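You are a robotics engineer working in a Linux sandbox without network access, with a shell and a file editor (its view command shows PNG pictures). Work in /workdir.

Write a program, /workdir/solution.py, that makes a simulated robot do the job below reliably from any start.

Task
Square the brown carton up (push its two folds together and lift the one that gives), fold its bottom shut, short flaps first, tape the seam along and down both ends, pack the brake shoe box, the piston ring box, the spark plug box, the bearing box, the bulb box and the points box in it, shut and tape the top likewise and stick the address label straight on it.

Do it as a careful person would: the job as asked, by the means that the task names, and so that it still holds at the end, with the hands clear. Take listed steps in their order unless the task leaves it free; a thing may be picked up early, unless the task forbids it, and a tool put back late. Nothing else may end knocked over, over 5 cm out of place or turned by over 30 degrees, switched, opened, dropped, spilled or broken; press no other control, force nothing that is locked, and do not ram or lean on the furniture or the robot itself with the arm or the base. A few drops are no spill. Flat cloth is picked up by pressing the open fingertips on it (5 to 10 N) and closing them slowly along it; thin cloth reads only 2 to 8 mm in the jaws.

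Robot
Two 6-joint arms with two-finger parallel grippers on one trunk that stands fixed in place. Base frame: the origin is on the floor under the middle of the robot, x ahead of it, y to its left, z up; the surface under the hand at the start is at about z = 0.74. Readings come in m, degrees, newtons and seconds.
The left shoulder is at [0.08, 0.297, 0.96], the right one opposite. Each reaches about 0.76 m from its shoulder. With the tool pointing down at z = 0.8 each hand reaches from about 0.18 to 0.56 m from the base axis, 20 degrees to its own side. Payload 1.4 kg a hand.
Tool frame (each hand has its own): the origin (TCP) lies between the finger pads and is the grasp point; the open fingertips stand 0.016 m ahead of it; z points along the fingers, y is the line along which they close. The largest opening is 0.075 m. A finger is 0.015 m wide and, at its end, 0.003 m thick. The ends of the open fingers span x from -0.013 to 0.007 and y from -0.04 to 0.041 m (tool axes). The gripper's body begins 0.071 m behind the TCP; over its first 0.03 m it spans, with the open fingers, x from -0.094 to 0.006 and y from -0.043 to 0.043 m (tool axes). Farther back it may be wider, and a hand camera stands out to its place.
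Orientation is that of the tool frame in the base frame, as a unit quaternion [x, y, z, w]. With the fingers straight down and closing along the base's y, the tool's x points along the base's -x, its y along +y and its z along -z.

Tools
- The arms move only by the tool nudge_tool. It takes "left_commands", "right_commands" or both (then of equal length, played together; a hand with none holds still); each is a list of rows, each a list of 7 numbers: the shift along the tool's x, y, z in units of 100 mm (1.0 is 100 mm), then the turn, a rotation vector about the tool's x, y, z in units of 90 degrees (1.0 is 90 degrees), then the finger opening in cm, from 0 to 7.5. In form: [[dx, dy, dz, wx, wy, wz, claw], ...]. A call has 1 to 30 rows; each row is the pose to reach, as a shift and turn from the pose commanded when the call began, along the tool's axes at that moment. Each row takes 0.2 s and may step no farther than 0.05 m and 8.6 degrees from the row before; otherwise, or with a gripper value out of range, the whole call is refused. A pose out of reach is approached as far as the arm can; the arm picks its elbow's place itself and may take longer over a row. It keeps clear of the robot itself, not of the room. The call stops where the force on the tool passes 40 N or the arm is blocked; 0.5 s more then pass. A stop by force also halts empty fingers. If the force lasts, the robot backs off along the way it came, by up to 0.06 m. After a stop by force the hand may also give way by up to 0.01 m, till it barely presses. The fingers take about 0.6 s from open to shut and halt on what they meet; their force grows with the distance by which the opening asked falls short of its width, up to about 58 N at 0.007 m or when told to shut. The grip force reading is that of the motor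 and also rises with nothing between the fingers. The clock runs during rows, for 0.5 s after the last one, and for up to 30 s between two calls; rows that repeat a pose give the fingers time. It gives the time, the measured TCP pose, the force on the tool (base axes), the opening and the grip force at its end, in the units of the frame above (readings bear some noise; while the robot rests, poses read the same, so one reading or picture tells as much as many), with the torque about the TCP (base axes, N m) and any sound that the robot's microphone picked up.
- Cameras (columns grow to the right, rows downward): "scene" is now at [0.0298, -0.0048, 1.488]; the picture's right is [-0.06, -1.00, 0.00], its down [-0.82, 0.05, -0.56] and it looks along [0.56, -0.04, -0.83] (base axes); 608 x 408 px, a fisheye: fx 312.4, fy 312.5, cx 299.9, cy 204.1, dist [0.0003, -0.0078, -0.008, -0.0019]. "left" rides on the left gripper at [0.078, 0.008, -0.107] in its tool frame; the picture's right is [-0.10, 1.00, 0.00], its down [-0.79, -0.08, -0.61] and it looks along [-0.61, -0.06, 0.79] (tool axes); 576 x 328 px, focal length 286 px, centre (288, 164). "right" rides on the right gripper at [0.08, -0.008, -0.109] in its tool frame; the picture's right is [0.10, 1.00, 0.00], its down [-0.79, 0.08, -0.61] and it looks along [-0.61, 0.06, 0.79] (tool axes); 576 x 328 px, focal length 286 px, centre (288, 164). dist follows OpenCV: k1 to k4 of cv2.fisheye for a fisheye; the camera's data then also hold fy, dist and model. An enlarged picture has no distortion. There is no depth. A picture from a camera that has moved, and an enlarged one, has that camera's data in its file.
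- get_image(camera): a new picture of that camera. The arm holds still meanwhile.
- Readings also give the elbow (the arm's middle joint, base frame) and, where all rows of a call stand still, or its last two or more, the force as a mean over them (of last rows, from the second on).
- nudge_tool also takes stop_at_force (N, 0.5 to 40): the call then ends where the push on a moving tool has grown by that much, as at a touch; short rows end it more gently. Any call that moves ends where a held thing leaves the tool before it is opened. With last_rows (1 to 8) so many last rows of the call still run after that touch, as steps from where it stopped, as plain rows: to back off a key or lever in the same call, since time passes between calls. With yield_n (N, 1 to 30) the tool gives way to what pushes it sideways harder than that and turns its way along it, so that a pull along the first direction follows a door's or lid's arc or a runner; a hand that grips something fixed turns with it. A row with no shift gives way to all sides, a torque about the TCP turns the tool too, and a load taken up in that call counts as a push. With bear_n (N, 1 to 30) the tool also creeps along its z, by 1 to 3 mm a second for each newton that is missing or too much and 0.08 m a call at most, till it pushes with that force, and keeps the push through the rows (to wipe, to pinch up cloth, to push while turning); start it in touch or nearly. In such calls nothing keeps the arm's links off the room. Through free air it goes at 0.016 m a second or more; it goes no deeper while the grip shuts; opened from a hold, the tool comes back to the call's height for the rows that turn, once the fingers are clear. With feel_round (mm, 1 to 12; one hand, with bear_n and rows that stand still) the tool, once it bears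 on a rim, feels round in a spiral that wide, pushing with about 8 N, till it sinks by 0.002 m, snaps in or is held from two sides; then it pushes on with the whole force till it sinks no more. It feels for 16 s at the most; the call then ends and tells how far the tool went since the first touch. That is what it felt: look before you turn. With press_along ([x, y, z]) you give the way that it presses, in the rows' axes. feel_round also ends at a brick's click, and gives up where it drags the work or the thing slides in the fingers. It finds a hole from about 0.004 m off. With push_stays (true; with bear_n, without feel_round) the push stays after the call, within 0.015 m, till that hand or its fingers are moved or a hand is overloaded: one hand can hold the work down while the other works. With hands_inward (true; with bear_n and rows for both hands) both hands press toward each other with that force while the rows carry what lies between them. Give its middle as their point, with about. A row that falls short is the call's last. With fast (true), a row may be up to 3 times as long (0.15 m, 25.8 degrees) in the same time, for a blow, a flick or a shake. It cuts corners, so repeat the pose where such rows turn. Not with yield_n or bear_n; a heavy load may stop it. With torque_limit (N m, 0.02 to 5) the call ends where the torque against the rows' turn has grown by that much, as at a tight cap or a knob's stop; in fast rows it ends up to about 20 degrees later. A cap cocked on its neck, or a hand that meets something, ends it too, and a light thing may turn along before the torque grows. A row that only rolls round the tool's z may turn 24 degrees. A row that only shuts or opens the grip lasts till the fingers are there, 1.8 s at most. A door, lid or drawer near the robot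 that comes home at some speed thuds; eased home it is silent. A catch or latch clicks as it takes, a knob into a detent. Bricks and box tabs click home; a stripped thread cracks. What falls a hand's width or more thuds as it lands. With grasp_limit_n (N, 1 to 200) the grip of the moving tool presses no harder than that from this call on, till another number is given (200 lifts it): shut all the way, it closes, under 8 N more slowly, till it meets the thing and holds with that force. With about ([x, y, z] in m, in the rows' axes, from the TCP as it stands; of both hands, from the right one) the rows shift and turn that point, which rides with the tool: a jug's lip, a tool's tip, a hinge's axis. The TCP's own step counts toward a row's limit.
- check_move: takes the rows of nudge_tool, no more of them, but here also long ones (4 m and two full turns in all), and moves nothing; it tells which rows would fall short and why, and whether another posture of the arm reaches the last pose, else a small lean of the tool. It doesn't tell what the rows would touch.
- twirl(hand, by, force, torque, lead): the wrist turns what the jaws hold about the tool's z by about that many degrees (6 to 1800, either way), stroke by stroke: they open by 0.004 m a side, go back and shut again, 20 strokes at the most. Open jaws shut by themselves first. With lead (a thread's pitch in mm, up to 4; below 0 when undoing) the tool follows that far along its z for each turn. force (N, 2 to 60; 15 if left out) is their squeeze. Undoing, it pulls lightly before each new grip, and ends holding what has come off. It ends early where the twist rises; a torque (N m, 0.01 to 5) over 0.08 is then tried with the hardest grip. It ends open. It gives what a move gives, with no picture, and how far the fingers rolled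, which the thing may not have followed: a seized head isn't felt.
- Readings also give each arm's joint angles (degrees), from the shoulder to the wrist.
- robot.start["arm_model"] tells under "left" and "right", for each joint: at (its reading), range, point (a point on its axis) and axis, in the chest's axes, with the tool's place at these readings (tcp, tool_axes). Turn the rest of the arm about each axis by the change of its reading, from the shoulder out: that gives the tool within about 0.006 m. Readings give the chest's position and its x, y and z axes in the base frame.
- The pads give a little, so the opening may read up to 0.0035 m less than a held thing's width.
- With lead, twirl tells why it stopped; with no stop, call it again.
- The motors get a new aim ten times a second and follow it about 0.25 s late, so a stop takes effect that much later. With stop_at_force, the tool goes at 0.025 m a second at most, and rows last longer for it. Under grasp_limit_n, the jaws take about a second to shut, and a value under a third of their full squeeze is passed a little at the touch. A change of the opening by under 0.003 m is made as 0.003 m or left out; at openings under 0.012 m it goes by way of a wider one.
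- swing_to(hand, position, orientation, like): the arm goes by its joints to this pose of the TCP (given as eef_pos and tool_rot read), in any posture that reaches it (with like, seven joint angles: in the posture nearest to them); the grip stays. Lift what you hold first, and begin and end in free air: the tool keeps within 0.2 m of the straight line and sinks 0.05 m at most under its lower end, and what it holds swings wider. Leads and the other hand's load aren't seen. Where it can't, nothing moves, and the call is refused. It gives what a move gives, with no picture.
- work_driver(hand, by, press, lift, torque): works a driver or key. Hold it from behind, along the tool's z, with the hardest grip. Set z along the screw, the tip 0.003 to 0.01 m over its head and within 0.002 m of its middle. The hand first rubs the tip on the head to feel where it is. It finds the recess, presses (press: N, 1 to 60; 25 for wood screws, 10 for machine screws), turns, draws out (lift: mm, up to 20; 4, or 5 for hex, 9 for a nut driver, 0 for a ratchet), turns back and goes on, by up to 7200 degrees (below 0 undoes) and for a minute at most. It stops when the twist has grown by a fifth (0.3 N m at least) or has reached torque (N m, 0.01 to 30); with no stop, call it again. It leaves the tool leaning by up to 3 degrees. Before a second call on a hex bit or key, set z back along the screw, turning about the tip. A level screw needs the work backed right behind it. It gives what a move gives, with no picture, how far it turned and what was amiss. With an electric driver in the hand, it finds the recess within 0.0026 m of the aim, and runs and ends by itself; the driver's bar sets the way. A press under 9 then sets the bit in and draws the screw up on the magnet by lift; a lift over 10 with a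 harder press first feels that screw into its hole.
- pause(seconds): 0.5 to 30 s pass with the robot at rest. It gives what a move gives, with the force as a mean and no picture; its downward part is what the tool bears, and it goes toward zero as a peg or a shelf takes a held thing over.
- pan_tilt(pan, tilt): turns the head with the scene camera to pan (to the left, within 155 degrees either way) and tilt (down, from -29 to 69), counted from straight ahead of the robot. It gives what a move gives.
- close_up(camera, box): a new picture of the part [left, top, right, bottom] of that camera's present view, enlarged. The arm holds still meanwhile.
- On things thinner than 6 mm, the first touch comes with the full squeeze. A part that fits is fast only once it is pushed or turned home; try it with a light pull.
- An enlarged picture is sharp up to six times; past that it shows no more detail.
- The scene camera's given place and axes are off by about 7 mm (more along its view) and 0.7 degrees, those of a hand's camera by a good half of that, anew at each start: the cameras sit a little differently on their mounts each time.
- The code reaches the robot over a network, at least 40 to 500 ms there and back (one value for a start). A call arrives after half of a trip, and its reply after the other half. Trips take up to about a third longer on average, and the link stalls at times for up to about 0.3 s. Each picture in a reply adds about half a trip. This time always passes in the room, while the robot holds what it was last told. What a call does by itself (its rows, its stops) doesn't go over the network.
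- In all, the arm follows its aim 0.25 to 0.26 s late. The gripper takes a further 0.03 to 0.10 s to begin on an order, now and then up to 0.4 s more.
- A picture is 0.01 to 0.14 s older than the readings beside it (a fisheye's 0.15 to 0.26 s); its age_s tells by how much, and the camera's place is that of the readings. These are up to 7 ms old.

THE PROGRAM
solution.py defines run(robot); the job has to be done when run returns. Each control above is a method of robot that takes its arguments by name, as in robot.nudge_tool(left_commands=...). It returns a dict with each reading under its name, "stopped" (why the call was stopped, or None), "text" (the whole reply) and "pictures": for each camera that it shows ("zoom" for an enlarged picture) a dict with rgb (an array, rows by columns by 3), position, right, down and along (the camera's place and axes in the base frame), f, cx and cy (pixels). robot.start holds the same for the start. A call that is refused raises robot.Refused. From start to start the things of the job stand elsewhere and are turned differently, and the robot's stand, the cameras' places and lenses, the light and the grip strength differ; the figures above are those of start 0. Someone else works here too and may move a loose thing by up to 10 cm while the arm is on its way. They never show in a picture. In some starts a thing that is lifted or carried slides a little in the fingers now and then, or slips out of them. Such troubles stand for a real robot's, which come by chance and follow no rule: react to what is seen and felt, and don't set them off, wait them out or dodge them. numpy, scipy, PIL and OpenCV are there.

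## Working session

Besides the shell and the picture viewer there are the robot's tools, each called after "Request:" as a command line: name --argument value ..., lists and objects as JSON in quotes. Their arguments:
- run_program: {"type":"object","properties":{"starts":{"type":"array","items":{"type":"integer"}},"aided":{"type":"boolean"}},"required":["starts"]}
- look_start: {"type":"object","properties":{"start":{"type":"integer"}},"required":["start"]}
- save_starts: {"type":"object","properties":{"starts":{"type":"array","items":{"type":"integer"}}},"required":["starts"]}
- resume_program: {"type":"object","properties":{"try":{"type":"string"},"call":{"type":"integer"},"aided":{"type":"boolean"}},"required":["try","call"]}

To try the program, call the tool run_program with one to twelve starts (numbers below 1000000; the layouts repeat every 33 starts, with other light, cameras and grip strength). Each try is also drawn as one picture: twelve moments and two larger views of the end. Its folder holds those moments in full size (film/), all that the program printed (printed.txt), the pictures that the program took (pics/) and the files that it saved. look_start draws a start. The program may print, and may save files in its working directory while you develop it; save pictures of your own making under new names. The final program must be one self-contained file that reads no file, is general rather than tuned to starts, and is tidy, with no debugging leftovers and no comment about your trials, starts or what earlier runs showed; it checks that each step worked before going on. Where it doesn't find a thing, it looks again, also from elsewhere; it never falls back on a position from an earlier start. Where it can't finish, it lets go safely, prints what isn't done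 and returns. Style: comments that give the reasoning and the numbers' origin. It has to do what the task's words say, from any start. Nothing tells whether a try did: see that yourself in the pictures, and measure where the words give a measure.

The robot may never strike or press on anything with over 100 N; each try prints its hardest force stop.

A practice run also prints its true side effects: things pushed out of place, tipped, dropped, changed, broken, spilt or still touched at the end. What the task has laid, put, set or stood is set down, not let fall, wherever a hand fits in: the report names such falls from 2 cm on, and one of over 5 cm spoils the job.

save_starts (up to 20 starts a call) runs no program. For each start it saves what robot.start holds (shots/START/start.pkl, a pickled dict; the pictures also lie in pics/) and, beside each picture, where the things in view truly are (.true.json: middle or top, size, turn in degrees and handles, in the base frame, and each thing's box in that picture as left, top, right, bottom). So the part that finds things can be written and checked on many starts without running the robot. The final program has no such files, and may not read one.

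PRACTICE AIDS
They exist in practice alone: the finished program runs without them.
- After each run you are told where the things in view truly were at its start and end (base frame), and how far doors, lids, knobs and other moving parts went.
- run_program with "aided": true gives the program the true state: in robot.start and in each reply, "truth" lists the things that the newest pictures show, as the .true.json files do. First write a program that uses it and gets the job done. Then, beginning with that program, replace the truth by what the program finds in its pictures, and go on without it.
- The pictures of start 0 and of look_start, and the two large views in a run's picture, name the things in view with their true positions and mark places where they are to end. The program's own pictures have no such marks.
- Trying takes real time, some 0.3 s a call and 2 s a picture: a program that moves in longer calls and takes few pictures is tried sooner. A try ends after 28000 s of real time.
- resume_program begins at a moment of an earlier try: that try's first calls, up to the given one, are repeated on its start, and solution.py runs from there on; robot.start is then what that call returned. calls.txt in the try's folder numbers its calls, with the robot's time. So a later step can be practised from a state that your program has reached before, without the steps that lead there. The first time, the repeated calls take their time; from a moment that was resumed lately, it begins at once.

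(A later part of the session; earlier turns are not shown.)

```bash
cd /workdir; cat src/h_carton.py; cat src/k_run.py
```

```text
# ----------------------------------------------------------------------------------------- carton

def between(start, end, t):
    """A carton part of the way to the place of another."""
    return replace(start, centre=lerp(start.centre, end.centre, t),
                   yaw=start.yaw + t * (end.yaw - start.yaw))


def both(bench, goal, stages):
    """Paths for both arms, from goal(side, *stage) for each stage; side is 1 for the left."""
    return {arm: [goal(arm.side, *stage) for stage in stages] for arm in bench.arms}


def drag_flat(bench, target):
    """Slide the flat carton under the fingertips of both hands."""
    start = bench.carton

    def goal(side, t, above, force=0):
        tube = between(start, target, t)
        return Goal(tube.at(0, 0.115 * side - 0.075, TABLE + 0.009 + above),
                    tube.axes @ rot(Y, -12) @ rot(X, -20 * side) @ DOWN, 0, -force * Z)

    bench.approach({arm: goal(arm.side, 0, 0.05) for arm in bench.arms})
    bench.rig.move(both(bench, goal, [(0, 0), (0, 0, 3.5), (0.5, 0, 3.5), (1, 0, 3.5)]), step=0.01)
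    for arm in bench.arms:
        arm.correct([X, Y], gain=1)  # the hands lag under the table's friction
    bench.rig.move(both(bench, goal, [(1, 0, 3.5)] * 3 + [(1, 0), (1, 0.06)]), step=0.015)
    bench.rest()
    bench.see_carton(between(start, target, 1), start)


def lift_fold(bench):
    """Push the two folds together and lift the right one until the carton is past square."""
    rig, tube, right = bench.rig, bench.carton, bench.right

    def pose(angle, radius, above=0.0, gap=0.0, force=0):
        """Both hands: the left one at its fold, the right one on the arc of the other."""
        foot = tube.at(0, LONG + gap, TABLE + np.interp(angle, (75, 100), (-0.003, 0.004)))
        tip = tube.at(0, -LONG - radius * cos(angle), TABLE + above + radius * sin(angle))
        push = force * unit(tip - foot)
        return (Goal(foot, tube.axes @ rot(X, -np.interp(angle, (45, 100), (42, 58))) @ DOWN, 0,
                     push * FLAT),
                Goal(tip, tube.axes @ rot(X, np.interp(angle, (15, 50), (22, 42))) @ DOWN, 0, -push))

    def move(stages, **options):
        rig.move(dict(zip(bench.arms, map(list, zip(*stages)))), **options)

    def span():
        return norm(bench.left.tip - right.tip)

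    start = tube.rise * (tube.rise >= 10)
    outside = pose(start, FOLD + 0.012, gap=0.012)
    bench.approach({arm: goal.moved(0.05 * Z) for arm, goal in zip(bench.arms, outside)})
    move([outside], step=0.012)
    if not start:
        # Flat, the carton is a straight strut that gives only to a push in line with its creases.
        # The right fold lies from 5 to 12 mm above the table, so the hand feels for the table.
        move([[goal.moved(-0.012 * Z) for goal in outside]], step=0.005, hold=2)
        for height in right.tip[2] - TABLE + vec(0.0075, 0.0095, 0.006):
            move([pose(0, FOLD + 0.01, height + up, 0.005) for up in (0.02, 0)], step=0.008, hold=1)
            rig.settle(right, within=0.0008)
            move([pose(0, FOLD - 0.01, height)], step=0.005, hold=1)
            right.correct([Z])
            move([pose(0, FOLD - 0.006, height, force=4)], hold=2)
            if span() < 2 * LONG + FOLD - 0.02:
                raise Trouble("a finger has slid over its fold")
            move([pose(0, FOLD - 0.004, height, force=13)], hold=2)
            flat = span()
            move([pose(a, FOLD - 0.004, height, force=f) for a, f in ((10, 13), (20, 11), (26, 9))],
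                 step=0.006, hold=1)
            if span() < flat - 0.003:  # by 6 mm if it has opened, not at all if it has only tipped
                break
            move([pose(0, FOLD, height, force=f) for f in (3, 0)], step=0.01)
        else:
            raise Trouble("the fold does not give")
        right.trim, start = np.zeros(3), 26
    # The right fingertip runs 10 mm inside the fold's arc, so that it can't slip off outwards.
    move([pose(a, 0.14, 0.002, force=np.interp(a, (30, 75), (4, 2.5)))
          for a in np.linspace(start + 4, 118, 9)], step=0.008)
    rig.pause(4)
    move([pose(a, 0.14, 0.002) for a in (105, 90, 75, 60)] + [pose(50, 0.19, 0.02, 0.04)], step=0.012)
    bench.carton = replace(tube, rise=70)
    bench.rest()
    bench.see_carton(bench.carton, tube)


def bend_over(bench):
    """Lean the carton over as far as its creases go, by a fingertip on its top. Held there for
    five seconds, they spring back by 45 degrees, which leaves it square."""
    rig, tube = bench.rig, bench.carton

    def goal(angle, down=0, above=0.0):
        tip = tube.at(0, 0.04 - LONG - FOLD * cos(angle), TABLE + 2 * CARD + FOLD * sin(angle) + above)
        aside = down * np.interp(angle, (70, 115), (0.5, 0))
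        return Goal(tip, tube.axes @ rot(X, 25) @ DOWN, 0, tube.axes @ vec(0, aside, -down))

    bench.approach({bench.right: goal(tube.rise, above=0.04)})
    rig.move({bench.right: [goal(tube.rise, above=-0.002)]
              + [goal(a, np.interp(a, (75, 100), (4, 7))) for a in np.linspace(tube.rise, 135, 7)]},
             step=0.008)
    rig.pause(5)
    rig.move({bench.right: [goal(a, down) for a, down in ((135, 3), (120, 3), (105, 2), (92, 0))]
              + [goal(92, above=0.04)]}, step=0.01)
    bench.carton = replace(tube, rise=90)
    bench.rest()
    bench.see_carton(bench.carton, tube)


def square(bench):
    bench.see_carton()
    for _ in range(3):
        if bench.carton.rise < 10 and shifted(bench.carton, squaring_place(bench), 0.015, 6):
            drag_flat(bench, squaring_place(bench))
    if bench.carton.rise < 62:
        lift_fold(bench)
    if 62 <= bench.carton.rise < 85:
        bend_over(bench)
    if bench.carton.rise < 85:
        raise Trouble("the carton is not square")


def pinches(bench, arm, start, end, wall):
    """How easily, and with what tool axes, a hand can push on a wall's middle along the way."""
    towards, tilt, roll = grid(range(-60, 61, 15), range(35, 80, 10), range(-180, 180, 20))
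    ease = np.full(len(tilt), np.inf)
    for t in (0, 0.5, 1):
        carton = between(start, end, t)
        point, normal = on_wall(carton, wall)
        # The hand turns by half as much as the carton.
        axes = tilted(bearing(-normal) + towards + (0.5 - t) * (end.yaw - start.yaw) / 2, tilt, roll)
        things = bench.things(bench.carton) + carton.blocks()
        alive = ease > 0
        ease[alive] = np.minimum(ease[alive], bench.ease(arm, point + 0.012 * normal, axes[alive],
                                                         things, 0))
        if t == 0:
            first = axes
    # Fingers that point at the wall hold by their tips; their backs are slippery.
    merit = np.minimum(ease, 1.2) + 0.7 * cos(towards) * sin(tilt) - 0.0005 * abs(roll)
    return ease[merit.argmax()], first[merit.argmax()]


def on_wall(carton, wall):
    """The point of a wall at which it is pinched, and its outer normal."""
    normal = carton.axes @ SIDES[wall]
    height = TABLE + SHORT if isinstance(carton, Tube) else carton.top - 0.035
    return carton.centre + normal * (LONG if wall % 2 else SHORT) + height * Z, normal


def slide(bench, target):
    """Slide and turn the carton to a place, pinched between the fingertips of both hands."""
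    rig = bench.rig
    for _ in range(8):
        start = bench.see_carton()
        if not shifted(start, target, 0.016, 5):
            return
        aim = replace(target, yaw=start.yaw + wrap(target.yaw - start.yaw, 180))
        strokes = int(abs(aim.yaw - start.yaw) / 40) + 1
        walls = (LEFT_SIDE, RIGHT_SIDE) if isinstance(start, Tube) else range(4)
        plans = []
        for share, wall in product(np.array([1, 0.6, 0.3]) / strokes, walls):
            if on_wall(start, wall)[1][1] > 0 and (not plans or max(p[0] for p in plans) < 0.9):
                end = between(start, aim, share)
                sides = {1: wall, -1: (wall + 2) % 4}
                found = {arm.side: pinches(bench, arm, start, end, sides[arm.side])
                         for arm in bench.arms}
                plans.append((min(ease for ease, _ in found.values()), end, sides, found))
        ease, end, sides, found = max(plans, key=lambda plan: plan[0])
        if ease < 0.3:
            raise Trouble("the carton stands where the hands can't take it")
        force = 5 if bench.boxes() else 8  # more for the packed carton

        def goal(side, t, gap, force=0):
            point, normal = on_wall(between(start, end, t), sides[side])
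            return Goal(point + gap * normal, rot(Z, t * (end.yaw - start.yaw) / 2) @ found[side][1],
                        0, -force * normal)

        bench.approach({arm: goal(arm.side, 0, 0.03) for arm in bench.arms})
        rig.move(both(bench, goal, [(0, 0.001)] + [(t, 0.001, force) for t in np.linspace(0, 1, 5)]),
                 step=0.008, turn=2, hold=1)
        for arm in bench.arms:  # make up for the lag along the walls
            arm.correct([np.cross(Z, on_wall(end, sides[arm.side])[1]), Z], gain=1)
        rig.move(both(bench, goal, [(1, 0.001, force)] * 3 + [(1, 0.001), (1, 0.035)]), step=0.012)
        bench.carton = end
        bench.rest()
    raise Trouble("the carton does not go to its place")


def tumble(bench, back, heights, result):
    """Turn the carton a quarter turn away from the robot.

    Pinched at its ends that far back of its middle and lifted, it swings under its own weight,
    and the hands roll along with it. heights are those of the pinch: at first, at most, at last.
    """
    rig, start = bench.rig, bench.see_carton()
    low, high, last = heights
    point = start.centre - back * start.axes[:, 0]

    def goal(side, t, z, gap, force=0):
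        axes = rot(Z, start.yaw * (1 - t))
        tool = axes @ rot(Y, 43.5 * t - 35) @ rot(X, -45 * side) @ DOWN @ rot(Z, -40 * side)
        return Goal(lerp(point, result.centre, t) + axes @ vec(0, side * (LONG + gap), z), tool, 0,
                    axes @ vec(0, -side * force, force / 15))

    bench.approach({arm: goal(arm.side, 0, low, 0.035) for arm in bench.arms})
    rig.move(both(bench, goal, [(0, low, 0.001), (0, low, 0, 6)]), step=0.008, hold=2)
    rig.move(both(bench, goal, [(t, lerp(low, high, sin(min(90, 135 * t))), 0, 6)
                                for t in np.arange(1, 11) / 10]), step=0.006, turn=3, hold=3)
    rig.move(both(bench, goal, [(1, last - 0.003, 0, 6)]), step=0.007, hold=2)
    rig.move(both(bench, goal, [(1, last, 0.013), (1, last + 0.02, 0.05)]), step=0.01)
    bench.carton = result
    bench.rest()
    if type(bench.see_carton(result, start)) is not type(result):
        raise Trouble("the carton has not turned over")


def stand_on_top(bench):
    """From lying to standing on the edges of its top flaps."""
    tube = bench.see_carton()
    if isinstance(tube, Tube):
        place = replace(tube, centre=bench.spot + 0.025 * X, yaw=0)
        if shifted(tube, replace(place, centre=vec(place.centre[0], tube.centre[1], 0)), 0.03, 12):
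            slide(bench, place)
        y = np.clip(bench.spot[1], *(bench.carton.centre[1] + (-0.04, 0.04)))
        tumble(bench, 0.025, (0.817, 0.935, 0.888), Carton(vec(bench.spot[0], y, 0), 0, inverted=True))


def lay_down(bench):
    carton = bench.see_carton()
    if isinstance(carton, Carton):
        slide(bench, replace(carton, centre=bench.spot + 0.02 * X, yaw=0))
        tumble(bench, 0.038, (0.868, 0.92, 0.855), Tube(bench.spot + 0.02 * X, 0, 90, taped=True))


def stand_upright(bench):
    tube = bench.see_carton()
    if isinstance(tube, Tube):
        if shifted(tube, replace(tube, centre=bench.spot + 0.02 * X, yaw=0), 0.035, 12):
            slide(bench, replace(tube, centre=bench.spot + 0.02 * X, yaw=0))
        tumble(bench, 0.042, (0.82, 0.895, 0.836), Carton(bench.spot + vec(0.01, 0.03, 0), 0, False))


# ------------------------------------------------------------------------------------------ flaps

# Each hand has to come at its flap from outside; these yaws of the carton leave both the reach.
SHORT_FLAPS_YAW, SEAM_YAW, LABEL_YAW = 20, 66, 105


def on_flap(carton, side, angle, radius, axes, force=0):
    """Shut fingers on the outer face of a flap, that far from its hinge, pressing on it."""
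    hinge, flap = carton.flap(side, angle)
    return Goal(hinge + flap @ vec(CARD, 0, radius), axes, 0, -force * flap[:, 0])


def fold_short_flaps(bench):
    """Both at once, so that the pushes cancel. Held at 154 degrees, they spring back to level."""
    slide(bench, replace(bench.carton, centre=bench.spot, yaw=SHORT_FLAPS_YAW))
    rig, carton = bench.rig, bench.carton

    def goal(side, angle, force=0, away=0):
        # The hands come upright as they dip between the long flaps.
        lean = np.interp(angle, (0, 60, 100, 150), (55, 38, 18, 2))
        tilt = np.interp(angle, (0, 100), (-10, 8) if side > 0 else (25, 14))
        axes = carton.axes @ rot(Y, -tilt) @ rot(X, -side * lean) @ DOWN
        pose = on_flap(carton, LEFT_SIDE if side > 0 else RIGHT_SIDE, angle, 0.054, axes, force)
        return pose.moved(carton.axes @ vec(-0.022, 0.06 * side * away, 0.04 * away))

    bench.approach({arm: goal(arm.side, -25) for arm in bench.arms})
    rig.move(both(bench, goal, [(a, 3.5) for a in np.linspace(-15, 154, 10)]))
    rig.pause(4)
    rig.move(both(bench, goal, [(a,) for a in np.linspace(150, 45, 6)] + [(45, 0, 1)]))
    bench.carton = replace(carton, flaps=vec(0, 90, 0, 90))
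    bench.rest()
    if bench.see_carton(bench.carton, carton).flaps[1::2].min() < 55:
        raise Trouble("a short flap has not stayed down")


def break_long_flaps(bench):
    """Start the stiff creases of the long flaps with open jaws: one finger bears on the wall at
    the hinge while the other levers the flap over. The two hands push against each other."""
    rig, carton = bench.rig, bench.carton

    def goal(side, angle, out, above, force=0):
        normal = carton.axes[:, 0] * side
        across = Z * cos(angle) - normal * sin(angle)  # from the lower finger to the upper one
        pointing = -Z * sin(angle) - normal * cos(angle)
        # The hands come in askew, and the left one upside down, to stay within their joints.
        swing, roll = (34, -5) if side > 0 else (15, 1)
        across = rot(pointing, roll) @ across
        lower = carton.at(side * (SHORT + 0.003 + out), 0, above)
        return Goal(lower + 0.039 * across, frame(rot(across, swing) @ pointing, -side * across),
                    WIDE, -force * normal)

    bench.approach({arm: goal(arm.side, 38, 0.075, 0) for arm in bench.arms})
    for stage in ((38, 0.052, -0.004), (38, 0.04, -0.004, 4), (38, 0.02, -0.004, 7),
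                  (38, 0, -0.004, 10), (52, 0, -0.015, 7), (62, 0, -0.015, 6)):
        rig.move(both(bench, goal, [stage]), step=0.008, turn=3)
        for arm in bench.arms:
            arm.correct([Z])
    rig.pause(2.5)
    rig.move(both(bench, goal, [(52, 0, -0.015), (40, 0.01, 0), (38, 0.075, 0.02)]), step=0.015, turn=4)
    bench.carton = replace(carton, flaps=vec(35, 90, 35, 90))


def press_long_flaps(bench):
    """Press both long flaps level for a while; they then rest about half shut."""
    rig, carton = bench.rig, bench.carton

    def goal(side, angle, force=0, away=0):
        first, last = ((-76, 52, -117), (-75, 49, -92)) if side > 0 else ((83, 44, 124), (86, 47, 86))
        axes = rot(Z, carton.yaw - SEAM_YAW) @ tilted(*lerp(first, last, angle / 90))
        pose = on_flap(carton, FAR_SIDE if side > 0 else NEAR_SIDE, angle, 0.05, axes, force)
        return pose.moved(away * (side * carton.axes[:, 0] + 0.4 * Z))

    bench.approach({arm: goal(arm.side, 15, 0, 0.03) for arm in bench.arms})
    rig.move(both(bench, goal, [(a, np.interp(a, (20, 50, 90), (0, 4, 7)))
                                for a in np.linspace(20, 90, 7)]), step=0.012)
    rig.pause(3.5)
    rig.move(both(bench, goal, [(80,), (60,), (40,), (40, 0, 0.07)]))
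    bench.carton = replace(carton, flaps=vec(45, 90, 45, 90))


def fold_long_flaps(bench):
    slide(bench, replace(bench.carton, centre=bench.spot, yaw=SEAM_YAW))
    if bench.carton.flaps[::2].min() < 22:
        break_long_flaps(bench)
        bench.rest()
        if bench.see_carton().flaps[::2].min() < 15:
            raise Trouble("a long flap has not given way")
    press_long_flaps(bench)
    bench.rest()
    # The open hand that is to hold them down spans flaps that are shut by 32 degrees or more.
    if bench.see_carton().flaps[::2].min() < 35:
        raise Trouble("a long flap has sprung back")


# -------------------------------------------------------------------------------------------- job

STEPS = (
    ("looking over the table", get_ready),
    ("making room", make_room),
    ("squaring the carton", square),
    ("standing it on its top", stand_on_top),
    ("folding the short bottom flaps", fold_short_flaps),
    ("folding the long bottom flaps", fold_long_flaps),
    ("taping the bottom", tape),
    ("laying the carton down", lay_down),
    ("standing it upright", stand_upright),
    ("packing the boxes", pack),
    ("folding the short top flaps", fold_short_flaps),
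    ("folding the long top flaps", fold_long_flaps),
    ("taping the top", tape),
    ("sticking on the label", stick_label),
    ("putting the tape gun back", return_gun),
)


def run(robot):
    bench = Bench(robot)
    for number, (_, step) in enumerate(STEPS):
        try:
            bench.attempt(step)
        except Trouble as trouble:
            print(f"Stopped: {trouble}. Not done:", ", ".join(what for what, _ in STEPS[number:]))
            return
    print("Done.")
```

```bash
cd /workdir; cat src/c_view.py src/d_things.py
```

```text
# --------------------------------------------------------------------------------------- pictures

# Colours are told apart by log(R/G) and log(G/B), which shade and exposure leave alone. These are
# the ranges (low, high) of the two, measured with the carton's colour balanced to CARD_COLOUR.
CARD_COLOUR = vec(0.2, 0.36)
COLOURS = {
    "card": ((0.12, 0.28), (0.28, 0.46)),
    "wood": ((0.1, 0.27), (0.1, 0.28)),
    "grey": ((-0.12, 0.1), (-0.11, 0.17)),
    "blue": ((-3, -0.03), (-3, -0.14)),
    "green": ((-3, -0.14), (0.04, 3)),
    "red": ((0.36, 4), (-0.3, 0.25)),
    "orange": ((0.28, 1.2), (0.27, 4)),
    "yellow": ((-0.1, 0.28), (0.48, 4)),
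}


class View:
    """An enlarged picture (a pinhole view), with the camera's mounting error taken out."""

    def __init__(self, picture, mount, cast, shrink=2):
        rgb = cv2.resize(picture["rgb"], None, fx=1 / shrink, fy=1 / shrink,
                         interpolation=cv2.INTER_AREA)
        logs = np.log(cv2.GaussianBlur(rgb.astype(np.float32), (0, 0), 0.7) + 4)
        self.chroma = logs[..., :2] - logs[..., 1:] - cast
        self.light = logs.mean(-1)
        self.shape = self.light.shape
        self.focal = picture["f"] / shrink
        self.middle = vec(picture["cx"], picture["cy"]) / shrink - 0.5
        self.hidden = np.zeros(self.shape, bool)
        self.picture = picture
        self.remount(mount)

    def remount(self, mount):
        """mount: the camera's shift (3 numbers) and turn (3 more) from where it is said to be."""
        given = np.column_stack([self.picture[axis] for axis in ("right", "down", "along")])
        self.position = self.picture["position"] + given @ mount[:3]
        self.axes = given @ turned(mount[3:])

    def project(self, points):
        d = (points - self.position) @ self.axes
        return self.middle + self.focal * d[..., :2] / np.maximum(d[..., 2:], 0.05)

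    def locate(self, pixels, height):
        """The points at that height which these pixels show."""
        flat = (pixels - self.middle) / self.focal
        rays = flat @ self.axes[:, :2].T + self.axes[:, 2]
        return self.position + rays * (height - self.position[2]) / rays[..., 2:]

    def scale(self, points):
        """Pixels per metre at these points."""
        return self.focal / np.maximum((points - self.position) @ self.axes[:, 2], 0.05)

    def brush(self, point, size):
        return np.ones((round(size * self.scale(point)) | 1,) * 2, np.uint8)

    def mask(self, *colours):
        found = np.zeros(self.shape, bool)
        for colour in colours:
            low, high = np.transpose(COLOURS[colour])
            found |= ((self.chroma > low) & (self.chroma < high)).all(-1)
        return found

    def table_light(self):
        wood = self.light[self.mask("wood")]
        return np.median(wood if len(wood) else self.light)

    def draw(self, parts):
        """The silhouette of a body made of convex parts, each given by its corner points."""
        canvas = np.zeros(self.shape, np.uint8)
        for part in parts:
            hull = cv2.convexHull(np.rint(self.project(part) * 16).astype(np.int32))
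            cv2.fillConvexPoly(canvas, hull, 1, shift=4)
        return canvas

    def cover(self, spheres, margin):
        """The pixels that these spheres, grown by a margin, may hide."""
        canvas = np.zeros(self.shape, np.uint8)
        radii = (spheres[:, 3] + margin) * self.scale(spheres[:, :3])
        for pixel, radius in zip(self.project(spheres[:, :3]), radii):
            cv2.circle(canvas, np.rint(pixel).astype(int).tolist(), int(radius), 1, -1)
        return canvas > 0

    def sample(self, image, points):
        """The values of a map of this view at a grid of points."""
        return cv2.remap(image.astype(np.float32), self.project(points).astype(np.float32), None,
                         cv2.INTER_NEAREST)

    def patches(self, mask, least, most=np.inf):
        """The pixels of each patch of a mask whose area on the table is within these bounds."""
        _, labels = cv2.connectedComponents(mask.astype(np.uint8))
        patches = [np.argwhere(labels == k)[:, ::-1]
                   for k in np.flatnonzero(np.bincount(labels.ravel()) > 30) if k]
        return [patch for patch in patches
                if least < len(patch) / self.scale(self.locate(patch.mean(0), TABLE))**2 < most]

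    def fit(self, weights, parts, start, scales, prior=0.0, finest=0.04):
        """Parameters for which the silhouette of parts(parameters) gathers the most weight.

        A pattern search that tries each parameter alone and in pairs, so as not to stall on a
        ridge. With prior, straying from the start costs that share of the area per scale squared.
        """
        weights = weights.astype(np.float32)
        start, scales = np.asarray(start, float), np.asarray(scales, float)
        cost = np.asarray(prior) * self.draw(parts(start)).sum()

        def score(p):
            canvas = self.draw(parts(p))
            gathered = cv2.mean(weights, canvas)[0] * cv2.countNonZero(canvas)
            return gathered - (cost * ((p - start) / scales)**2).sum()

        single = np.eye(len(start))
        pairs = [a + sign * b for i, a in enumerate(single[:3]) for b in single[i + 1:]
                 for sign in (-1, 1)]
        best, value, size = start, score(start), 1.0
        while size > finest:
            before = value
            for direction, sign in product([*single, *pairs], (-1, 1)):
                while (tried := score(trial := best + sign * size * direction * scales)) > value:
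                    best, value = trial, tried
            size *= 1 if value > before + 0.002 * abs(before) else 0.5
        return best, value


# ----------------------------------------------------------------------------------------- things

# The carton, measured between its fold lines: half its length, half its width, its walls' height
# and its flaps' length. Its own x runs across it and its y along the seam.
LONG, SHORT, WALL, FLAP = 0.1115, 0.0765, 0.101, 0.075
CARD = 0.004  # thickness: by so much the short flaps are hinged below the long ones
FOLD = 2 * SHORT - CARD  # from crease to crease of a short wall
SIDES = np.array([X, Y, -X, -Y])  # far, left, near, right while the carton's yaw is 0
FAR_SIDE, LEFT_SIDE, NEAR_SIDE, RIGHT_SIDE = range(4)

BOXES = {  # colour; length, width and height
    "brake shoe box": ("blue", vec(0.11, 0.052, 0.036)),
    "bulb box": ("grey", vec(0.07, 0.04, 0.038)),
    "spark plug box": ("yellow", vec(0.09, 0.026, 0.026)),
    "points box": ("orange", vec(0.055, 0.038, 0.024)),
    "bearing box": ("green", vec(0.054, 0.054, 0.022)),
    "piston ring box": ("red", vec(0.056, 0.056, 0.018)),
}
GUN, LABEL = "tape gun", "label"
LABEL_HALF, LABEL_HEIGHT = vec(0.057, 0.038, 0), 0.815  # its x points from the free end inwards


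@dataclass
class Tube:
    """The carton lying on a long wall. At a rise of 0 degrees it is flat, at 90 it is square."""

    centre: np.ndarray  # of the wall that it lies on, at z = 0
    yaw: float
    rise: float
    taped: bool = False  # its far end is shut
    scales = (0.006, 0.006, 4, 8)

    @property
    def axes(self):
        return rot(Z, self.yaw)

    def at(self, across, along, z):
        return self.centre + self.axes @ vec(across, along, z)

    def numbers(self):
        return np.r_[self.centre[:2], self.yaw, self.rise]

    def having(self, p):
        return replace(self, centre=vec(p[0], p[1], 0), yaw=p[2], rise=np.clip(p[3], 0, 150))

    def parts(self):
        layers = ((0, TABLE), (-FOLD * cos(self.rise), TABLE + 2 * CARD + FOLD * sin(self.rise)))
        ends = (-WALL / 2 - FLAP, WALL / 2 + (CARD if self.taped else FLAP))
        return [self.centre + vec(*((x, y + shift, z) for x in ends for y in (-LONG, LONG)
                                    for shift, z in layers)) @ self.axes.T]

    def blocks(self):
        local = self.parts()[0] @ self.axes
        return [Block(self.axes @ local.mean(0), self.axes, np.ptp(local, axis=0) / 2)]


@dataclass
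class Carton:
    """The carton standing: inverted, on the edges of its top flaps, or upright on its bottom."""

    centre: np.ndarray  # at z = 0
    yaw: float
    inverted: bool
    flaps: np.ndarray = field(default_factory=lambda: np.zeros(4))  # by side: 0 open, 90 shut
    skew: float = 0.0  # degrees out of square
    scales = (0.006, 0.006, 4, 3, 20, 20, 20, 20)

    @property
    def axes(self):
        return rot(Z, self.yaw)

    @property
    def top(self):
        """The height of the long flaps' hinges."""
        return TABLE + WALL + (FLAP + 0.001 if self.inverted else 0.002)

    def at(self, across, along, above):
        return self.centre + self.axes @ vec(across, along, self.top + above)

    def numbers(self):
        return np.r_[self.centre[:2], self.yaw, self.skew, self.flaps]

    def having(self, p):
        return replace(self, centre=vec(p[0], p[1], 0), yaw=p[2], skew=p[3],
                       flaps=np.clip(p[4:], -60, 90))

    def flap(self, side, angle):
        """The middle of a flap's hinge, and as axes its outer normal, hinge and way to its edge."""
        out = self.axes @ SIDES[side]
        along = np.cross(Z, out)
        hinge = self.at(*SIDES[side, :2] * (SHORT, LONG), -CARD * (side % 2))
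        return hinge, rot(along, -angle) @ np.column_stack([out, along, Z])

    def blocks(self):
        height = (self.top - TABLE) / 2
        blocks = [Block(self.at(0, 0, -height), self.axes, vec(SHORT, LONG, height))]
        for side, angle in enumerate(self.flaps):
            hinge, axes = self.flap(side, angle)
            half = vec(CARD / 4, (SHORT if side % 2 else LONG) - 0.002, FLAP / 2)
            blocks.append(Block(hinge + axes[:, 2] * FLAP / 2, axes, half))
        return blocks

    def parts(self):
        shear = np.outer(self.axes[:, 0], self.axes[:, 1]) * sin(self.skew)
        corners = [block.corners() for block in self.blocks()]
        return [points + (points - self.centre) @ shear for points in corners]


@dataclass
class Gun:
    """The tape gun. Its x runs from the handle to the roller and its z along the roll's axle."""

    origin: np.ndarray
    axes: np.ndarray
    HEIGHT = TABLE + 0.029  # of the origin while it lies on its side
    WEIGHT, CENTRE = 4.3, vec(0.04, 0, 0)  # from the joint torques while it is held
    ROLL, ROLL_RADIUS = vec(0.036, 0.01, 0), 0.055
    ROLLER, ROLLER_RADIUS = vec(0.1415, -0.05, 0), 0.012
    HANDLE = 0.025  # its width
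    GRIP = vec(-0.05, -0.016, 0)  # on the handle, as near the roll as the fingers can go
    SPHERES = vec(*[(x, -0.016, 0, 0.016) for x in np.linspace(-0.14, -0.04, 6)],
                  *[(*(vec(0.036, 0.01, 0) + 0.029 * heading(a)), 0.028) for a in range(0, 360, 45)],
                  *[(0.1415, -0.05, z, 0.012) for z in (-0.016, 0, 0.016)],
                  *[(0.11, -0.025, z, 0.017) for z in (-0.011, 0.011)])

    @property
    def centre(self):
        return self.at(self.CENTRE)

    def at(self, point):
        return self.origin + self.axes @ point

    def blocks(self):
        return [Block(self.at(centre), self.axes, vec(*half)) for centre, half in (
            ((-0.0875, -0.016, 0), (0.066, 0.0125, 0.012)), (self.ROLL, (0.05, 0.05, 0.027)),
            ((0.12, -0.035, 0), (0.033, 0.028, 0.027)))]

    def parts(self):
        """What shows red or orange: the handle and the roll."""
        rim = self.ROLL + self.ROLL_RADIUS * rot(Z, np.arange(0, 360, 15))[:, :, 0]
        roll = np.vstack([rim + 0.025 * Z, rim - 0.025 * Z])
        return [self.blocks()[0].corners(), self.origin + roll @ self.axes.T]

    def points(self):
        return placed(self.SPHERES, self.origin, self.axes)


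def lying(point, yaw, half):
    """A block that lies on the table."""
    return Block(vec(point[0], point[1], TABLE + half[2]), rot(Z, yaw), half)


def yaw_of(thing):
    return bearing(thing.axes[:, 0])


def shifted(before, now, distance=0.012, angle=6, period=180):
    """Whether a thing has left its place by more than two sightings of it differ."""
    return (norm((now.centre - before.centre)[:2]) > distance
            or abs(wrap(yaw_of(now) - yaw_of(before), period)) > angle)


def wall_at(y):
    return Block(vec(0.5, y - 0.2, 1), np.eye(3), vec(1, 0.2, 1))


def feeder_of(label):
    """The feeder under the label: 0.12 square, with the label's near end overhanging by 0.024."""
    return lying(label.centre + 0.026 * label.axes[:, 0], yaw_of(label), vec(0.059, 0.06, 0.0375))
```

```bash
cd /workdir; cat src/e_eyes.py src/f_bench.py
```

```text
# ------------------------------------------------------------------------------------------ sight

HEAD_TILT = 55  # from here the whole table is in view
STATION = 1.1  # this job has so much of the table, from the wall; beyond lie another job's parts
BRIGHT_COLOURS = ("blue", "green", "red", "orange", "yellow")
# The last 0.04 of the shut fingers in tool axes: a wedge, measured in enlarged pictures.
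FINGERS = vec(*((x, side * y, z) for z, back, y in ((0, -0.0047, 0.0013), (-0.04, -0.0363, 0.0085))
                for x in (back, 0.007) for side in (-1, 1)))


def long_way(points):
    """The bearing, within 90 degrees of straight ahead, along which the points spread most."""
    return wrap(bearing(np.linalg.eigh(np.cov(points[:, :2].T))[1][:, 1]), 180)


class Eyes:
    """Finds things with the head camera."""

    def __init__(self, rig):
        self.rig = rig
        self.mount, self.cast = np.zeros(6), np.zeros(2)
        self.pan = self.head = self.edge = self.wall = self.card = None

    def turn(self, pan):
        if pan != self.pan:
            self.rig.read(self.rig.robot.pan_tilt(pan=pan, tilt=HEAD_TILT))
            self.pan = pan
            self.head = self.rig.robot.get_image(camera="scene")["pictures"]["scene"]

    def seek(self, what, find, *args):
        """What find(*args) finds, if need be with the head turned to either side."""
        for pan in (0, 20, -20):
            self.turn(pan)
            if found := find(*args):
                self.turn(0)
                return found
        self.turn(0)
        raise Trouble(f"{what} is not to be seen")

    def view(self, point, size, shrink=2):
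        """An enlarged picture of that size around a point, knowing what the arms hide in it."""
        head = self.head
        ray = point - head["position"]
        aside = vec(ray @ head["right"], ray @ head["down"])
        angle = np.arctan2(norm(aside), ray @ head["along"])  # a fisheye's radius grows with it
        radius = min(size / 2 * head["f"] / norm(ray), 200)
        limits = head["rgb"].shape[1::-1]
        pixel = np.clip(vec(head["cx"], head["cy"]) + head["f"] * angle * unit(aside),
                        radius, vec(*limits) - radius)
        box = np.r_[pixel - radius, pixel + radius].astype(int).tolist()
        reply = self.rig.read(self.rig.robot.close_up(camera="scene", box=box))
        view = View(reply["pictures"]["zoom"], self.mount, self.cast, shrink)
        for arm in self.rig.arms:
            body = view.cover(arm.spheres(arm.joints, arm.opening), 0.025)
            view.hidden |= body & ~view.mask("card", "wood", *BRIGHT_COLOURS)
        return view

    def balance(self):
        """Take the camera's colour cast from the carton, the largest patch of its colour."""
        view = self.view(vec(0.45, 0, TABLE), 0.8)
        for _ in range(3):
            patches = view.patches(view.mask("card") & (view.light > view.table_light()), 0.002)
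            if not patches:
                return False
            columns, rows = max(patches, key=len).T
            cast = np.median(view.chroma[rows, columns], 0) - CARD_COLOUR
            self.cast = self.cast + cast
            view.chroma -= cast
        return True

    def room(self):
        """Find the table's near edge, its right end (a wall) and the standing instruction card."""
        view = self.view(vec(0.45, -0.15, TABLE), 1.0, shrink=1)
        xs, ys = np.arange(0.12, 0.9, 0.002), np.arange(-0.7, 0.4, 0.004)
        points = grid(xs, ys, [TABLE]).T.reshape(len(xs), len(ys), 3)
        light, wood, grey = (view.sample(image, points) for image in
                             (view.light, view.mask("wood"), view.mask("grey")))
        # The floor is wooden too, but the table's edge shows as a step in brightness all along.
        counted = (wood[4:] > 0) & (abs(ys) < 0.4)
        step = np.ma.median(np.ma.array(light[4:] - light[:-4], mask=~counted), 1).filled(0)
        step[(xs[4:] > 0.42) | (counted.sum(1) < 50)] = 0
        self.edge = edge = xs[np.flatnonzero(step > 0.6 * step.max()).max()]
        front = (xs > edge + 0.01) & (xs < edge + 0.09)
        self.wall = ys[np.flatnonzero(wood[front].mean(0) > 0.6).min()]
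        # The card is the only grey thing on the table that is over 0.2 wide.
        grey[xs < edge + 0.3] = grey[xs > edge + 0.58] = grey[:, ys < self.wall + 0.2] = 0
        wide = cv2.morphologyEx(grey, cv2.MORPH_CLOSE, np.ones((5, 9)))
        wide = cv2.morphologyEx(wide, cv2.MORPH_OPEN, np.ones((3, 51)), borderValue=0)
        rows, columns = np.nonzero(wide)
        if not len(rows):
            return False
        foot = columns[rows < rows.min() + 12]
        ends = ys[foot.min()], ys[foot.max()]
        self.card = lying((xs[rows.min()] + 0.1, np.mean(ends)), 0, vec(0.1, np.ptp(ends) / 2, 0.17))
        return True

    def fingertip(self, arm):
        """The shut fingertips against the table or the carton: a view and their pixel, or None."""
        view = self.view(arm.tip, 0.13, shrink=1)
        grey = np.clip((0.2 - view.chroma.sum(-1)) / 0.1, -1, 1)  # wood has 0.35, the fingers 0
        shift, wedge = np.zeros(2), FINGERS @ arm.axes.T

        def tip(p):
            return arm.tip + view.axes[:, :2] @ p

        for radius in (0.035, 0.022, 0.022):
            weights = grey * view.cover(np.r_[tip(shift), 0][None], radius)
            shift, score = view.fit(weights, lambda p: [tip(p) + wedge], shift, (0.004, 0.004))
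        seen = weights.clip(0).sum()
        return (view, view.project(tip(shift))) if score > 0.9 * seen > 0 else None

    def carton(self, guesses, others=()):
        """The carton, as whichever of the guesses explains the picture best once fitted to it."""
        for size in (0.56, 0.9):
            view = self.view(guesses[0].blocks()[0].centre + 0.02 * Z, size)
            view.hidden |= (view.draw(others) > 0) | view.mask("orange")  # tape is orange
            card = view.mask("card") & ~view.hidden
            weights = np.where(view.hidden, 0, 2.0 * card - 1)
            patches = view.patches(card, 0.0035)
            if not patches:
                continue

            def fitted(guess):
                prior = np.r_[0, 0, 0, 2e-4, [3e-4] * 4][:len(guess.scales)]
                p, score = view.fit(weights, lambda p: guess.having(p).parts(), guess.numbers(),
                                    guess.scales, prior)
                shape = view.draw(guess.having(p).parts())
                area = sum(len(patch) for patch in patches
                           if len(patch) > 0.2 * shape.sum()
                           or shape[patch[:, 1], patch[:, 0]].mean() > 0.3)
                return score / max(area, (weights * shape).clip(0).sum(), 1), guess.having(p)

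            found = [fitted(guess) for guess in guesses]
            if max(f[0] for f in found) < 0.95:  # it has moved: start where the colour now is
                for guess, turn in product(guesses, (0, -30, 30)):
                    pixels = np.argwhere(view.draw(guess.parts()))[:, ::-1].mean(0)
                    now, before = view.locate(vec(np.vstack(patches).mean(0), pixels), TABLE + 0.08)
                    found.append(fitted(replace(guess, centre=guess.centre + now - before,
                                                yaw=guess.yaw + turn)))
            quality, best = max(found, key=lambda f: f[0])
            if quality > 0.9:
                return best
        return None

    def fit_box(self, view, name, guess):
        """A box fitted near a guess, and how well it stands out from the table around it."""
        colour = BOXES[name][0]
        foreign = view.mask("wood", "card", *(c for c in BRIGHT_COLOURS if c != colour))
        if colour == "orange":  # glare on its top gives it the carton's colour
            foreign &= ~(view.mask("card") & (view.light > view.table_light() + 0.1))
        foreign = cv2.morphologyEx(foreign.astype(np.uint8), cv2.MORPH_OPEN,
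                                   view.brush(guess.centre, 0.004))  # print is not table
        weights = (1.0 - 2 * foreign) * ~view.hidden
        p, _ = view.fit(weights, lambda p: [lying(p, p[2], guess.half).corners()],
                        np.r_[guess.centre[:2], yaw_of(guess)], (0.006, 0.006, 10), prior=1e-4)
        box = lying(p, p[2], guess.half)
        inside = (view.draw([box.corners()]) > 0) & ~view.hidden
        around = (view.draw([replace(box, half=box.half + 0.006).corners()]) > 0) & ~inside
        around &= ~view.hidden
        if not inside.any() or not around.any() or view.mask(colour)[inside].mean() < 0.12:
            return 0, box
        return weights[inside].mean() - weights[around].clip(0).mean(), box

    def box_in(self, view, name):
        """The best of the patches that have a box's colour, fitted."""
        colour, size = BOXES[name]
        found = [(0, None)]
        for patch in view.patches(view.mask(colour) & ~view.hidden, 0.0003, most=0.012):
            points = view.locate(patch, TABLE + 0.7 * size[2])
            middle = points.mean(0)
            if (-0.01 < middle[0] - self.edge < 0.55 and middle[1] < self.wall + STATION
                    and self.card.gap(np.r_[middle, 0]) > 0):
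                found += [self.fit_box(view, name, lying(middle, long_way(points) + turn, size / 2))
                          for turn in (0, 45, 90)]
        return max(found, key=lambda f: f[0])

    def beside(self, carton, point, size):
        """A view in which the carton counts as hiding what is behind it."""
        view = self.view(point, size)
        view.hidden |= view.mask("card") & (cv2.dilate(view.draw(carton.parts()), None) > 0)
        return view

    def box(self, name, guess, carton):
        """A box on the table near where it was, or None."""
        quality, box = self.fit_box(self.beside(carton, guess.centre, 0.22), name, guess)
        if quality < 0.75:
            quality, box = self.box_in(self.beside(carton, guess.centre, 0.42), name)
            if quality > 0.6:
                quality, box = self.fit_box(self.beside(carton, box.centre, 0.22), name, box)
        return box if quality > 0.6 else None

    def boxes(self, names, carton):
        """Those of the named boxes that lie anywhere on the table."""
        views = [self.beside(carton, vec(0.5, y, TABLE), 0.6) for y in (0.38, 0.05)]
        found = {}
        for name in names:
            quality, box = max((self.box_in(view, name) for view in views), key=lambda f: f[0])
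            if quality > 0.55 and (box := self.box(name, box, carton)):
                found[name] = box
        return found

    def gun(self, near):
        """The gun lying on the table. Its roll is the widest patch of red and orange."""
        view = self.view(near, 0.56)
        colour = view.mask("red", "orange")
        depth = cv2.distanceTransform(cv2.dilate(colour.astype(np.uint8), np.ones((3, 3))),
                                      cv2.DIST_L2, 3)
        roll = view.locate(vec(*np.unravel_index(depth.argmax(), depth.shape)[::-1]), Gun.HEIGHT)
        weights = np.where(view.hidden, 0, 2.0 * colour - 1)

        def posed(p):
            return Gun(vec(p[0], p[1], Gun.HEIGHT) - rot(Z, p[2]) @ Gun.ROLL, rot(Z, p[2]))

        yaw = max(range(-180, 180, 5),
                  key=lambda a: (weights * view.draw(posed((*roll[:2], a)).parts())).sum())
        p, score = view.fit(weights, lambda p: posed(p).parts(), (*roll[:2], yaw), (0.005, 0.005, 3))
        area = view.draw(posed(p).parts())
        return posed(p) if score > max(0.8 * area[~view.hidden].sum(), 0.25 * area.sum()) else None

    def held_gun(self, arm, held):
        """The gun in the hand, in tool axes: it may sit otherwise than it was gripped."""
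        def posed(p):
            axes = held.axes @ turned(vec(0, p[2], p[3]))
            return Gun(held.at(Gun.GRIP + vec(p[0], 0, p[1])) - axes @ Gun.GRIP, axes)

        def parts(p):
            return [arm.tip + part @ arm.axes.T for part in posed(p).parts()]

        view = self.view(parts(np.zeros(4))[1].mean(0) + 0.02 * Z, 0.34)
        weights = np.where(view.hidden, 0, 2.0 * view.mask("red", "orange") - 1)
        p, score = view.fit(weights, parts, np.zeros(4), (0.005, 0.005, 3, 2),
                            prior=(1e-3, 2e-3, 1e-3, 2e-3))
        return posed(p) if score > 0.5 * view.draw(parts(p)).sum() else None

    def clutter(self, known):
        """Blocks round whatever else lies on the left part of the table."""
        view = self.view(vec(0.45, 0.45, TABLE), 0.8)
        own = cv2.dilate(view.draw([part for thing in known for part in thing.parts()]),
                         view.brush(vec(0.45, 0.45, TABLE), 0.025))
        xs, ys = np.arange(self.edge + 0.02, self.edge + 0.45, 0.004), np.arange(0.3, 0.75, 0.004)
        points = grid(xs, ys, [TABLE]).T.reshape(len(xs), len(ys), 3)
        other = view.sample(~(view.mask("wood") | view.hidden | (own > 0)), points).astype(np.uint8)
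        other = cv2.dilate(cv2.erode(other, np.ones((2, 2))), np.ones((5, 5)))
        count, labels = cv2.connectedComponents(other)
        ends = [(points[labels == k].min(0), points[labels == k].max(0)) for k in range(1, count)
                if (labels == k).sum() > 60]
        return [lying((low + high) / 2, 0, (high - low) / 2 + 0.025 * Z) for low, high in ends]

    def label(self, near, height, size=0.3):
        """The label lying level at a height: a patch of its size, brighter than the carton."""
        view = self.view(vec(near[0], near[1], height), size)
        found = [(0, None)]
        for level in (0.5, 0.7, 0.9):  # log brightness above the table; the paper has 0.9 to 1.2
            white = view.mask("grey") & (view.light > view.table_light() + level)
            white = cv2.morphologyEx(white.astype(np.uint8), cv2.MORPH_CLOSE,
                                     view.brush(near, 0.008)) > 0  # wider than the print
            for patch in view.patches(white, 0.004, most=0.014):
                points = view.locate(patch, height)

                def posed(p):
                    return Block(vec(p[0], p[1], height), rot(Z, p[2]), LABEL_HALF)

                p, score = view.fit(2.0 * white - 1, lambda p: [posed(p).corners()],
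                                    (*points.mean(0)[:2], long_way(points)), (0.003, 0.003, 3))
                found.append((score / max(len(patch), view.draw([posed(p).corners()]).sum()),
                              posed(p)))
        quality, label = max(found, key=lambda f: f[0])
        return label if quality > 0.75 else None


# ------------------------------------------------------------------------------------------ bench

# High and to the sides, where the arms hide nothing on the table.
REST = {"left": vec(-15, 0, 80, 45, 90, 0), "right": vec(0, 0, 80, 45, 90, 0)}
# Whatever lies about on the table unnoticed stays below this layer.
CLUTTER = Block(vec(0.6, 0, TABLE), np.eye(3), vec(0.42, 1, 0.035))


class Bench:
    """The robot at the table, and what it knows of the things on it."""

    def __init__(self, robot):
        self.rig = Rig(robot)
        self.left, self.right = self.arms = self.rig.arms
        self.eyes = Eyes(self.rig)
        self.fixtures = [wall_at(-0.385)]  # until the wall is seen: just beyond the right shoulder
        self.items = {}  # the gun and the boxes by name, while they lie on the table
        self.carton = self.label = self.feeder = None
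        self.spot = self.gun_home = None

    def loose(self, *without):
        return [thing for thing in (self.carton, self.feeder, *self.items.values())
                if thing and not any(thing is other for other in without)]

    def things(self, *without):
        return self.fixtures + [block for thing in self.loose(*without) for block in thing.blocks()]

    def boxes(self):
        return [name for name in BOXES if name in self.items]

    def go(self, goals):
        self.rig.travel(goals, self.things() + [CLUTTER])

    def rest(self, *arms):
        self.go({arm: Goal(*arm.chain(REST[arm.name])[:2]) for arm in arms or self.arms})

    def ease(self, arm, tips, axes, things, opening):
        """How easy poses are to take: 1 with 8 degrees left in each joint and 6 mm of room."""
        q = arm.inverse(tips, axes)
        ease = slack(q) / 8
        if (ok := ease > 0).any():
            ease[ok] = np.minimum(ease[ok], self.rig.clearance(arm, q[ok], things, opening) / 0.006)
        return ease

    def ease_from_above(self, arm, tips, axes, things, opening):
        return np.minimum(*(self.ease(arm, tips + up * Z, axes, things, opening) for up in (0, 0.06)))

    def see_carton(self, *guesses):
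        others = [part for thing in self.items.values() for part in thing.parts()]
        self.carton = self.eyes.seek("the carton", self.eyes.carton, guesses or [self.carton], others)
        return self.carton

    def glance(self, name):
        """The gun or a box near where it was, or None."""
        if name == GUN:
            return self.eyes.gun(self.items[GUN].origin)
        return name in self.items and self.eyes.box(name, self.items[name], self.carton)

    def see(self, name):
        def find():
            return self.glance(name) or name != GUN and self.eyes.boxes([name], self.carton).get(name)

        self.items[name] = self.eyes.seek("the " + name, find)
        return self.items[name]

    def approach(self, goals):
        """Bring the hands next to the carton, and make sure that it is still there."""
        before = self.carton
        self.go(goals)
        self.rig.settle(*goals)
        if shifted(before, self.see_carton()):
            raise Trouble("the carton has moved")
        self.carton = before  # the view without the arms in it was the better one

    def descend(self, arm, name, goal):
        """Bring a hand down to the gun or a box, having made sure that it is still there."""
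        rig, before = self.rig, self.items[name]
        period = 360 if name == GUN else 90
        self.go({arm: goal.moved(0.07 * Z)})
        seen = self.glance(name)
        if not seen or shifted(before, seen, 0.009, 10, period):  # or else the hand hides it
            self.rest(arm)
            if shifted(before, self.see(name), 0.004, 5, period):
                raise Trouble(f"the {name} has moved")
            self.go({arm: goal.moved(0.07 * Z)})
        rig.move({arm: goal.moved(0.035 * Z)}, step=0.015)
        rig.settle(arm)
        rig.move({arm: goal}, step=0.008, hold=1)
        arm.correct()
        rig.move({arm: goal}, hold=1)

    def lift(self, arm, load, force):
        """Shut the jaws on a thing and lift it."""
        jaws = arm.aim.jaws
        self.rig.grip(arm, 0, force)
        arm.load = load
        if not arm.holds():
            self.let_go(arm, jaws)
            raise Trouble(f"the {load.name} is not in the hand")
        del self.items[load.name]
        self.rig.move({arm: arm.aim.moved(0.075 * Z)}, step=0.012)
        self.check_hold(arm)

    def check_hold(self, arm):
        if not arm.holds():
            load, arm.load = arm.load, None
            self.items[load.name] = load.source  # the search for it starts there
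            raise Trouble(f"the {load.name} has slipped out of the hand")

    def let_go(self, arm, opening):
        self.rig.grip(arm, opening)
        arm.load = None

    def put_down(self, arm, place):
        rig, load, goal = self.rig, arm.load, arm.holding(place)
        self.go({arm: goal.moved(0.07 * Z)})
        self.check_hold(arm)
        rig.move({arm: goal.moved(0.025 * Z)}, step=0.015)
        rig.settle(arm)
        rig.move({arm: goal.moved(0.002 * Z)}, step=0.006, hold=1)
        arm.load = replace(load, weight=0)  # the hand sinks until the table bears the thing
        rig.move({arm: goal.moved(-0.002 * Z)}, hold=1)
        self.let_go(arm, min(WIDE, load.width + 0.026))
        self.items[load.name] = place
        rig.move({arm: arm.aim.moved(0.08 * Z)})

    def back_off(self):
        """Stop pushing, draw the hands away, put back what they hold, and go to rest."""
        for arm in self.arms:
            arm.trim = np.zeros(3)
        self.rig.move({arm: Goal(arm.tip, arm.axes) for arm in self.arms})
        for arm, _ in product(self.arms, range(6)):
            if self.rig.clearance(arm, arm.joints, self.things()) < 0.015:
                away = 0.02 * (Z - arm.axes[:, 2])
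                self.rig.move({arm: arm.aim.moved(away)}, step=0.01)
        for arm in sorted(self.arms, key=lambda arm: bool(arm.load)):
            if arm.load and arm.load.source:
                self.put_down(arm, arm.load.source)
            self.rest(arm)
            if self.rig.adrift:
                self.rig.anchor(arm)
        self.rig.adrift = False

    def attempt(self, action, *args, tries=4):
        """Do action(bench, *args); after trouble, back off and begin it anew."""
        troubled = False
        for left in reversed(range(tries)):
            try:
                if troubled:
                    self.back_off()
                return action(self, *args)
            except (Trouble, self.rig.robot.Refused) as trouble:
                if not left:
                    raise Trouble(trouble) from trouble
                print(f"{trouble}; trying again")
                troubled = True


def survey(bench):
    """Find everything. Where to look first follows from the table's near edge and its right end."""
    eyes = bench.eyes
    eyes.seek("the carton", eyes.balance)
    eyes.seek("the instruction card", eyes.room)
    corner = vec(eyes.edge, eyes.wall, 0)
    bench.see_carton(bench.carton or Tube(corner + vec(0.15, 0.58, 0), 0, 0))
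    bench.label = eyes.seek("the label", eyes.label, corner + vec(0.33, 0.1, 0), LABEL_HEIGHT, 0.5)
    bench.feeder = feeder_of(bench.label)
    bench.items = eyes.boxes(BOXES, bench.carton)
    bench.items[GUN] = eyes.seek("the tape gun", eyes.gun, corner + vec(0.22, 0.22, Gun.HEIGHT))
    for name in BOXES.keys() - bench.items.keys():
        bench.see(name)
    bench.fixtures = [wall_at(eyes.wall), eyes.card, *eyes.clutter(bench.loose())]
    # Both arms work best at x = 0.41 straight ahead; the carton has to stay on the table as it
    # is turned there, and clear of the gun.
    bench.spot = vec(np.clip(0.41, eyes.edge + 0.105, eyes.edge + 0.19),
                     max(0.03, beside_gun(bench) + 0.16), 0)


def beside_gun(bench):
    return max(block.corners()[:, 1].max() for block in bench.items[GUN].blocks())


def touch_table(bench, arm, axes):
    """Set the shut fingertips on a free part of the table; False if there is none in reach."""
    tips = grid(np.arange(bench.eyes.edge + 0.03, 0.66, 0.02), np.arange(-0.42, 0.43, 0.02),
                [TABLE + 0.04]).T
    # Judged 4 cm higher, things and all, so that the table itself does not count. Until now the
    # hand's place is in doubt by 1.5 cm.
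    things = [Block(thing.centre + 0.04 * Z, thing.axes, thing.half + 0.008) for thing in bench.things()]
    ease = np.minimum(bench.ease(arm, tips, axes, things, 0) / 4,
                      slack(arm.inverse(tips - 0.06 * Z, axes)) / 15)
    best = np.argmax(np.minimum(ease, 1) - 0.5 * norm(tips[:, :2] - (0.42, 0.1 * arm.side)))
    if ease[best] < 0.7:
        return False
    bench.go({arm: Goal(tips[best] + 0.02 * Z, axes, 0)})
    # Aimed 18 mm below the table, the fingers touch it for certain, with about 3 N.
    bench.rig.move({arm: Goal(tips[best] - 0.02 * Z, axes)}, step=0.012)
    bench.rig.move({arm: Goal(tips[best] - 0.058 * Z, axes)}, step=0.005, hold=2)
    return True


def calibrate(bench):
    """Bring the head camera and both arms into agreement with each other and with the table.

    Each hand shows its fingertips to the camera in several postures, and touches the table in
    some. Least squares then gives the camera's mounting error and each arm's joint offsets.
    """
    rig, eyes = bench.rig, bench.eyes
    sights, touches = [], []

    def show(arm):
        if seen := eyes.fingertip(arm):
            sights.append((arm, arm.joints, *seen))

    for arm in bench.arms:
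        side = arm.side
        for towards, tilt, roll in ((-20, 10, 0), (-90, 48, -60), (-10, 36, 0)):
            if touch_table(bench, arm, tilted(towards * side, tilt, roll * side)):
                touches.append((arm, arm.joints))
                show(arm)
                rig.move({arm: arm.aim.moved(0.08 * Z)})
        for along, height, tilt, roll in ((0.1, 0.84, 50, -130), (-0.04, 0.86, 55, -40),
                                          (0.06, 0.98, 55, -100)):
            # On the line from the camera to the carton, the fingers stand out against it.
            behind = bench.carton.at(-0.03, along * side - 0.075, TABLE)
            tip = lerp(behind, eyes.head["position"],
                       (height - TABLE) / (eyes.head["position"][2] - TABLE))
            bench.go({arm: Goal(tip, tilted(-80 * side, tilt, roll * side), 0)})
            show(arm)
        bench.rest(arm)

    def misfit(x):
        """In standard deviations: 1 mm for a measurement, and for the unknowns what the robot's
        description leads one to expect. Only the first wrist joint is off by whole degrees."""
        eyes.mount = x[:6] * vec(0.005, 0.005, 0.007, 0.45, 0.45, 0.45)
        for arm, p in zip(bench.arms, x[6:].reshape(2, 8)):
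            arm.calibrate(np.r_[p[:5] * vec(0.4, 0.4, 0.4, 3, 1), 0], p[5:] * 0.002)
        errors = []
        for arm, q, view, pixel in sights:
            view.remount(eyes.mount)
            tip = arm.chain(q)[0]
            errors += list((view.project(tip) - pixel) / view.scale(tip))
        for arm, q in touches:
            tip, axes, _, _ = arm.chain(q)
            errors.append(tip[2] + (FINGERS @ axes[2]).min() - TABLE)
        return np.r_[np.array(errors) / 0.001, x]

    if min(sum(sight[0] is arm for sight in sights) for arm in bench.arms) < 3:
        raise Trouble("the fingertips were not seen often enough")
    misfit(least_squares(misfit, np.zeros(22), loss="soft_l1", f_scale=2).x)


def get_ready(bench):
    bench.rest()
    survey(bench)
    calibrate(bench)
    survey(bench)
```

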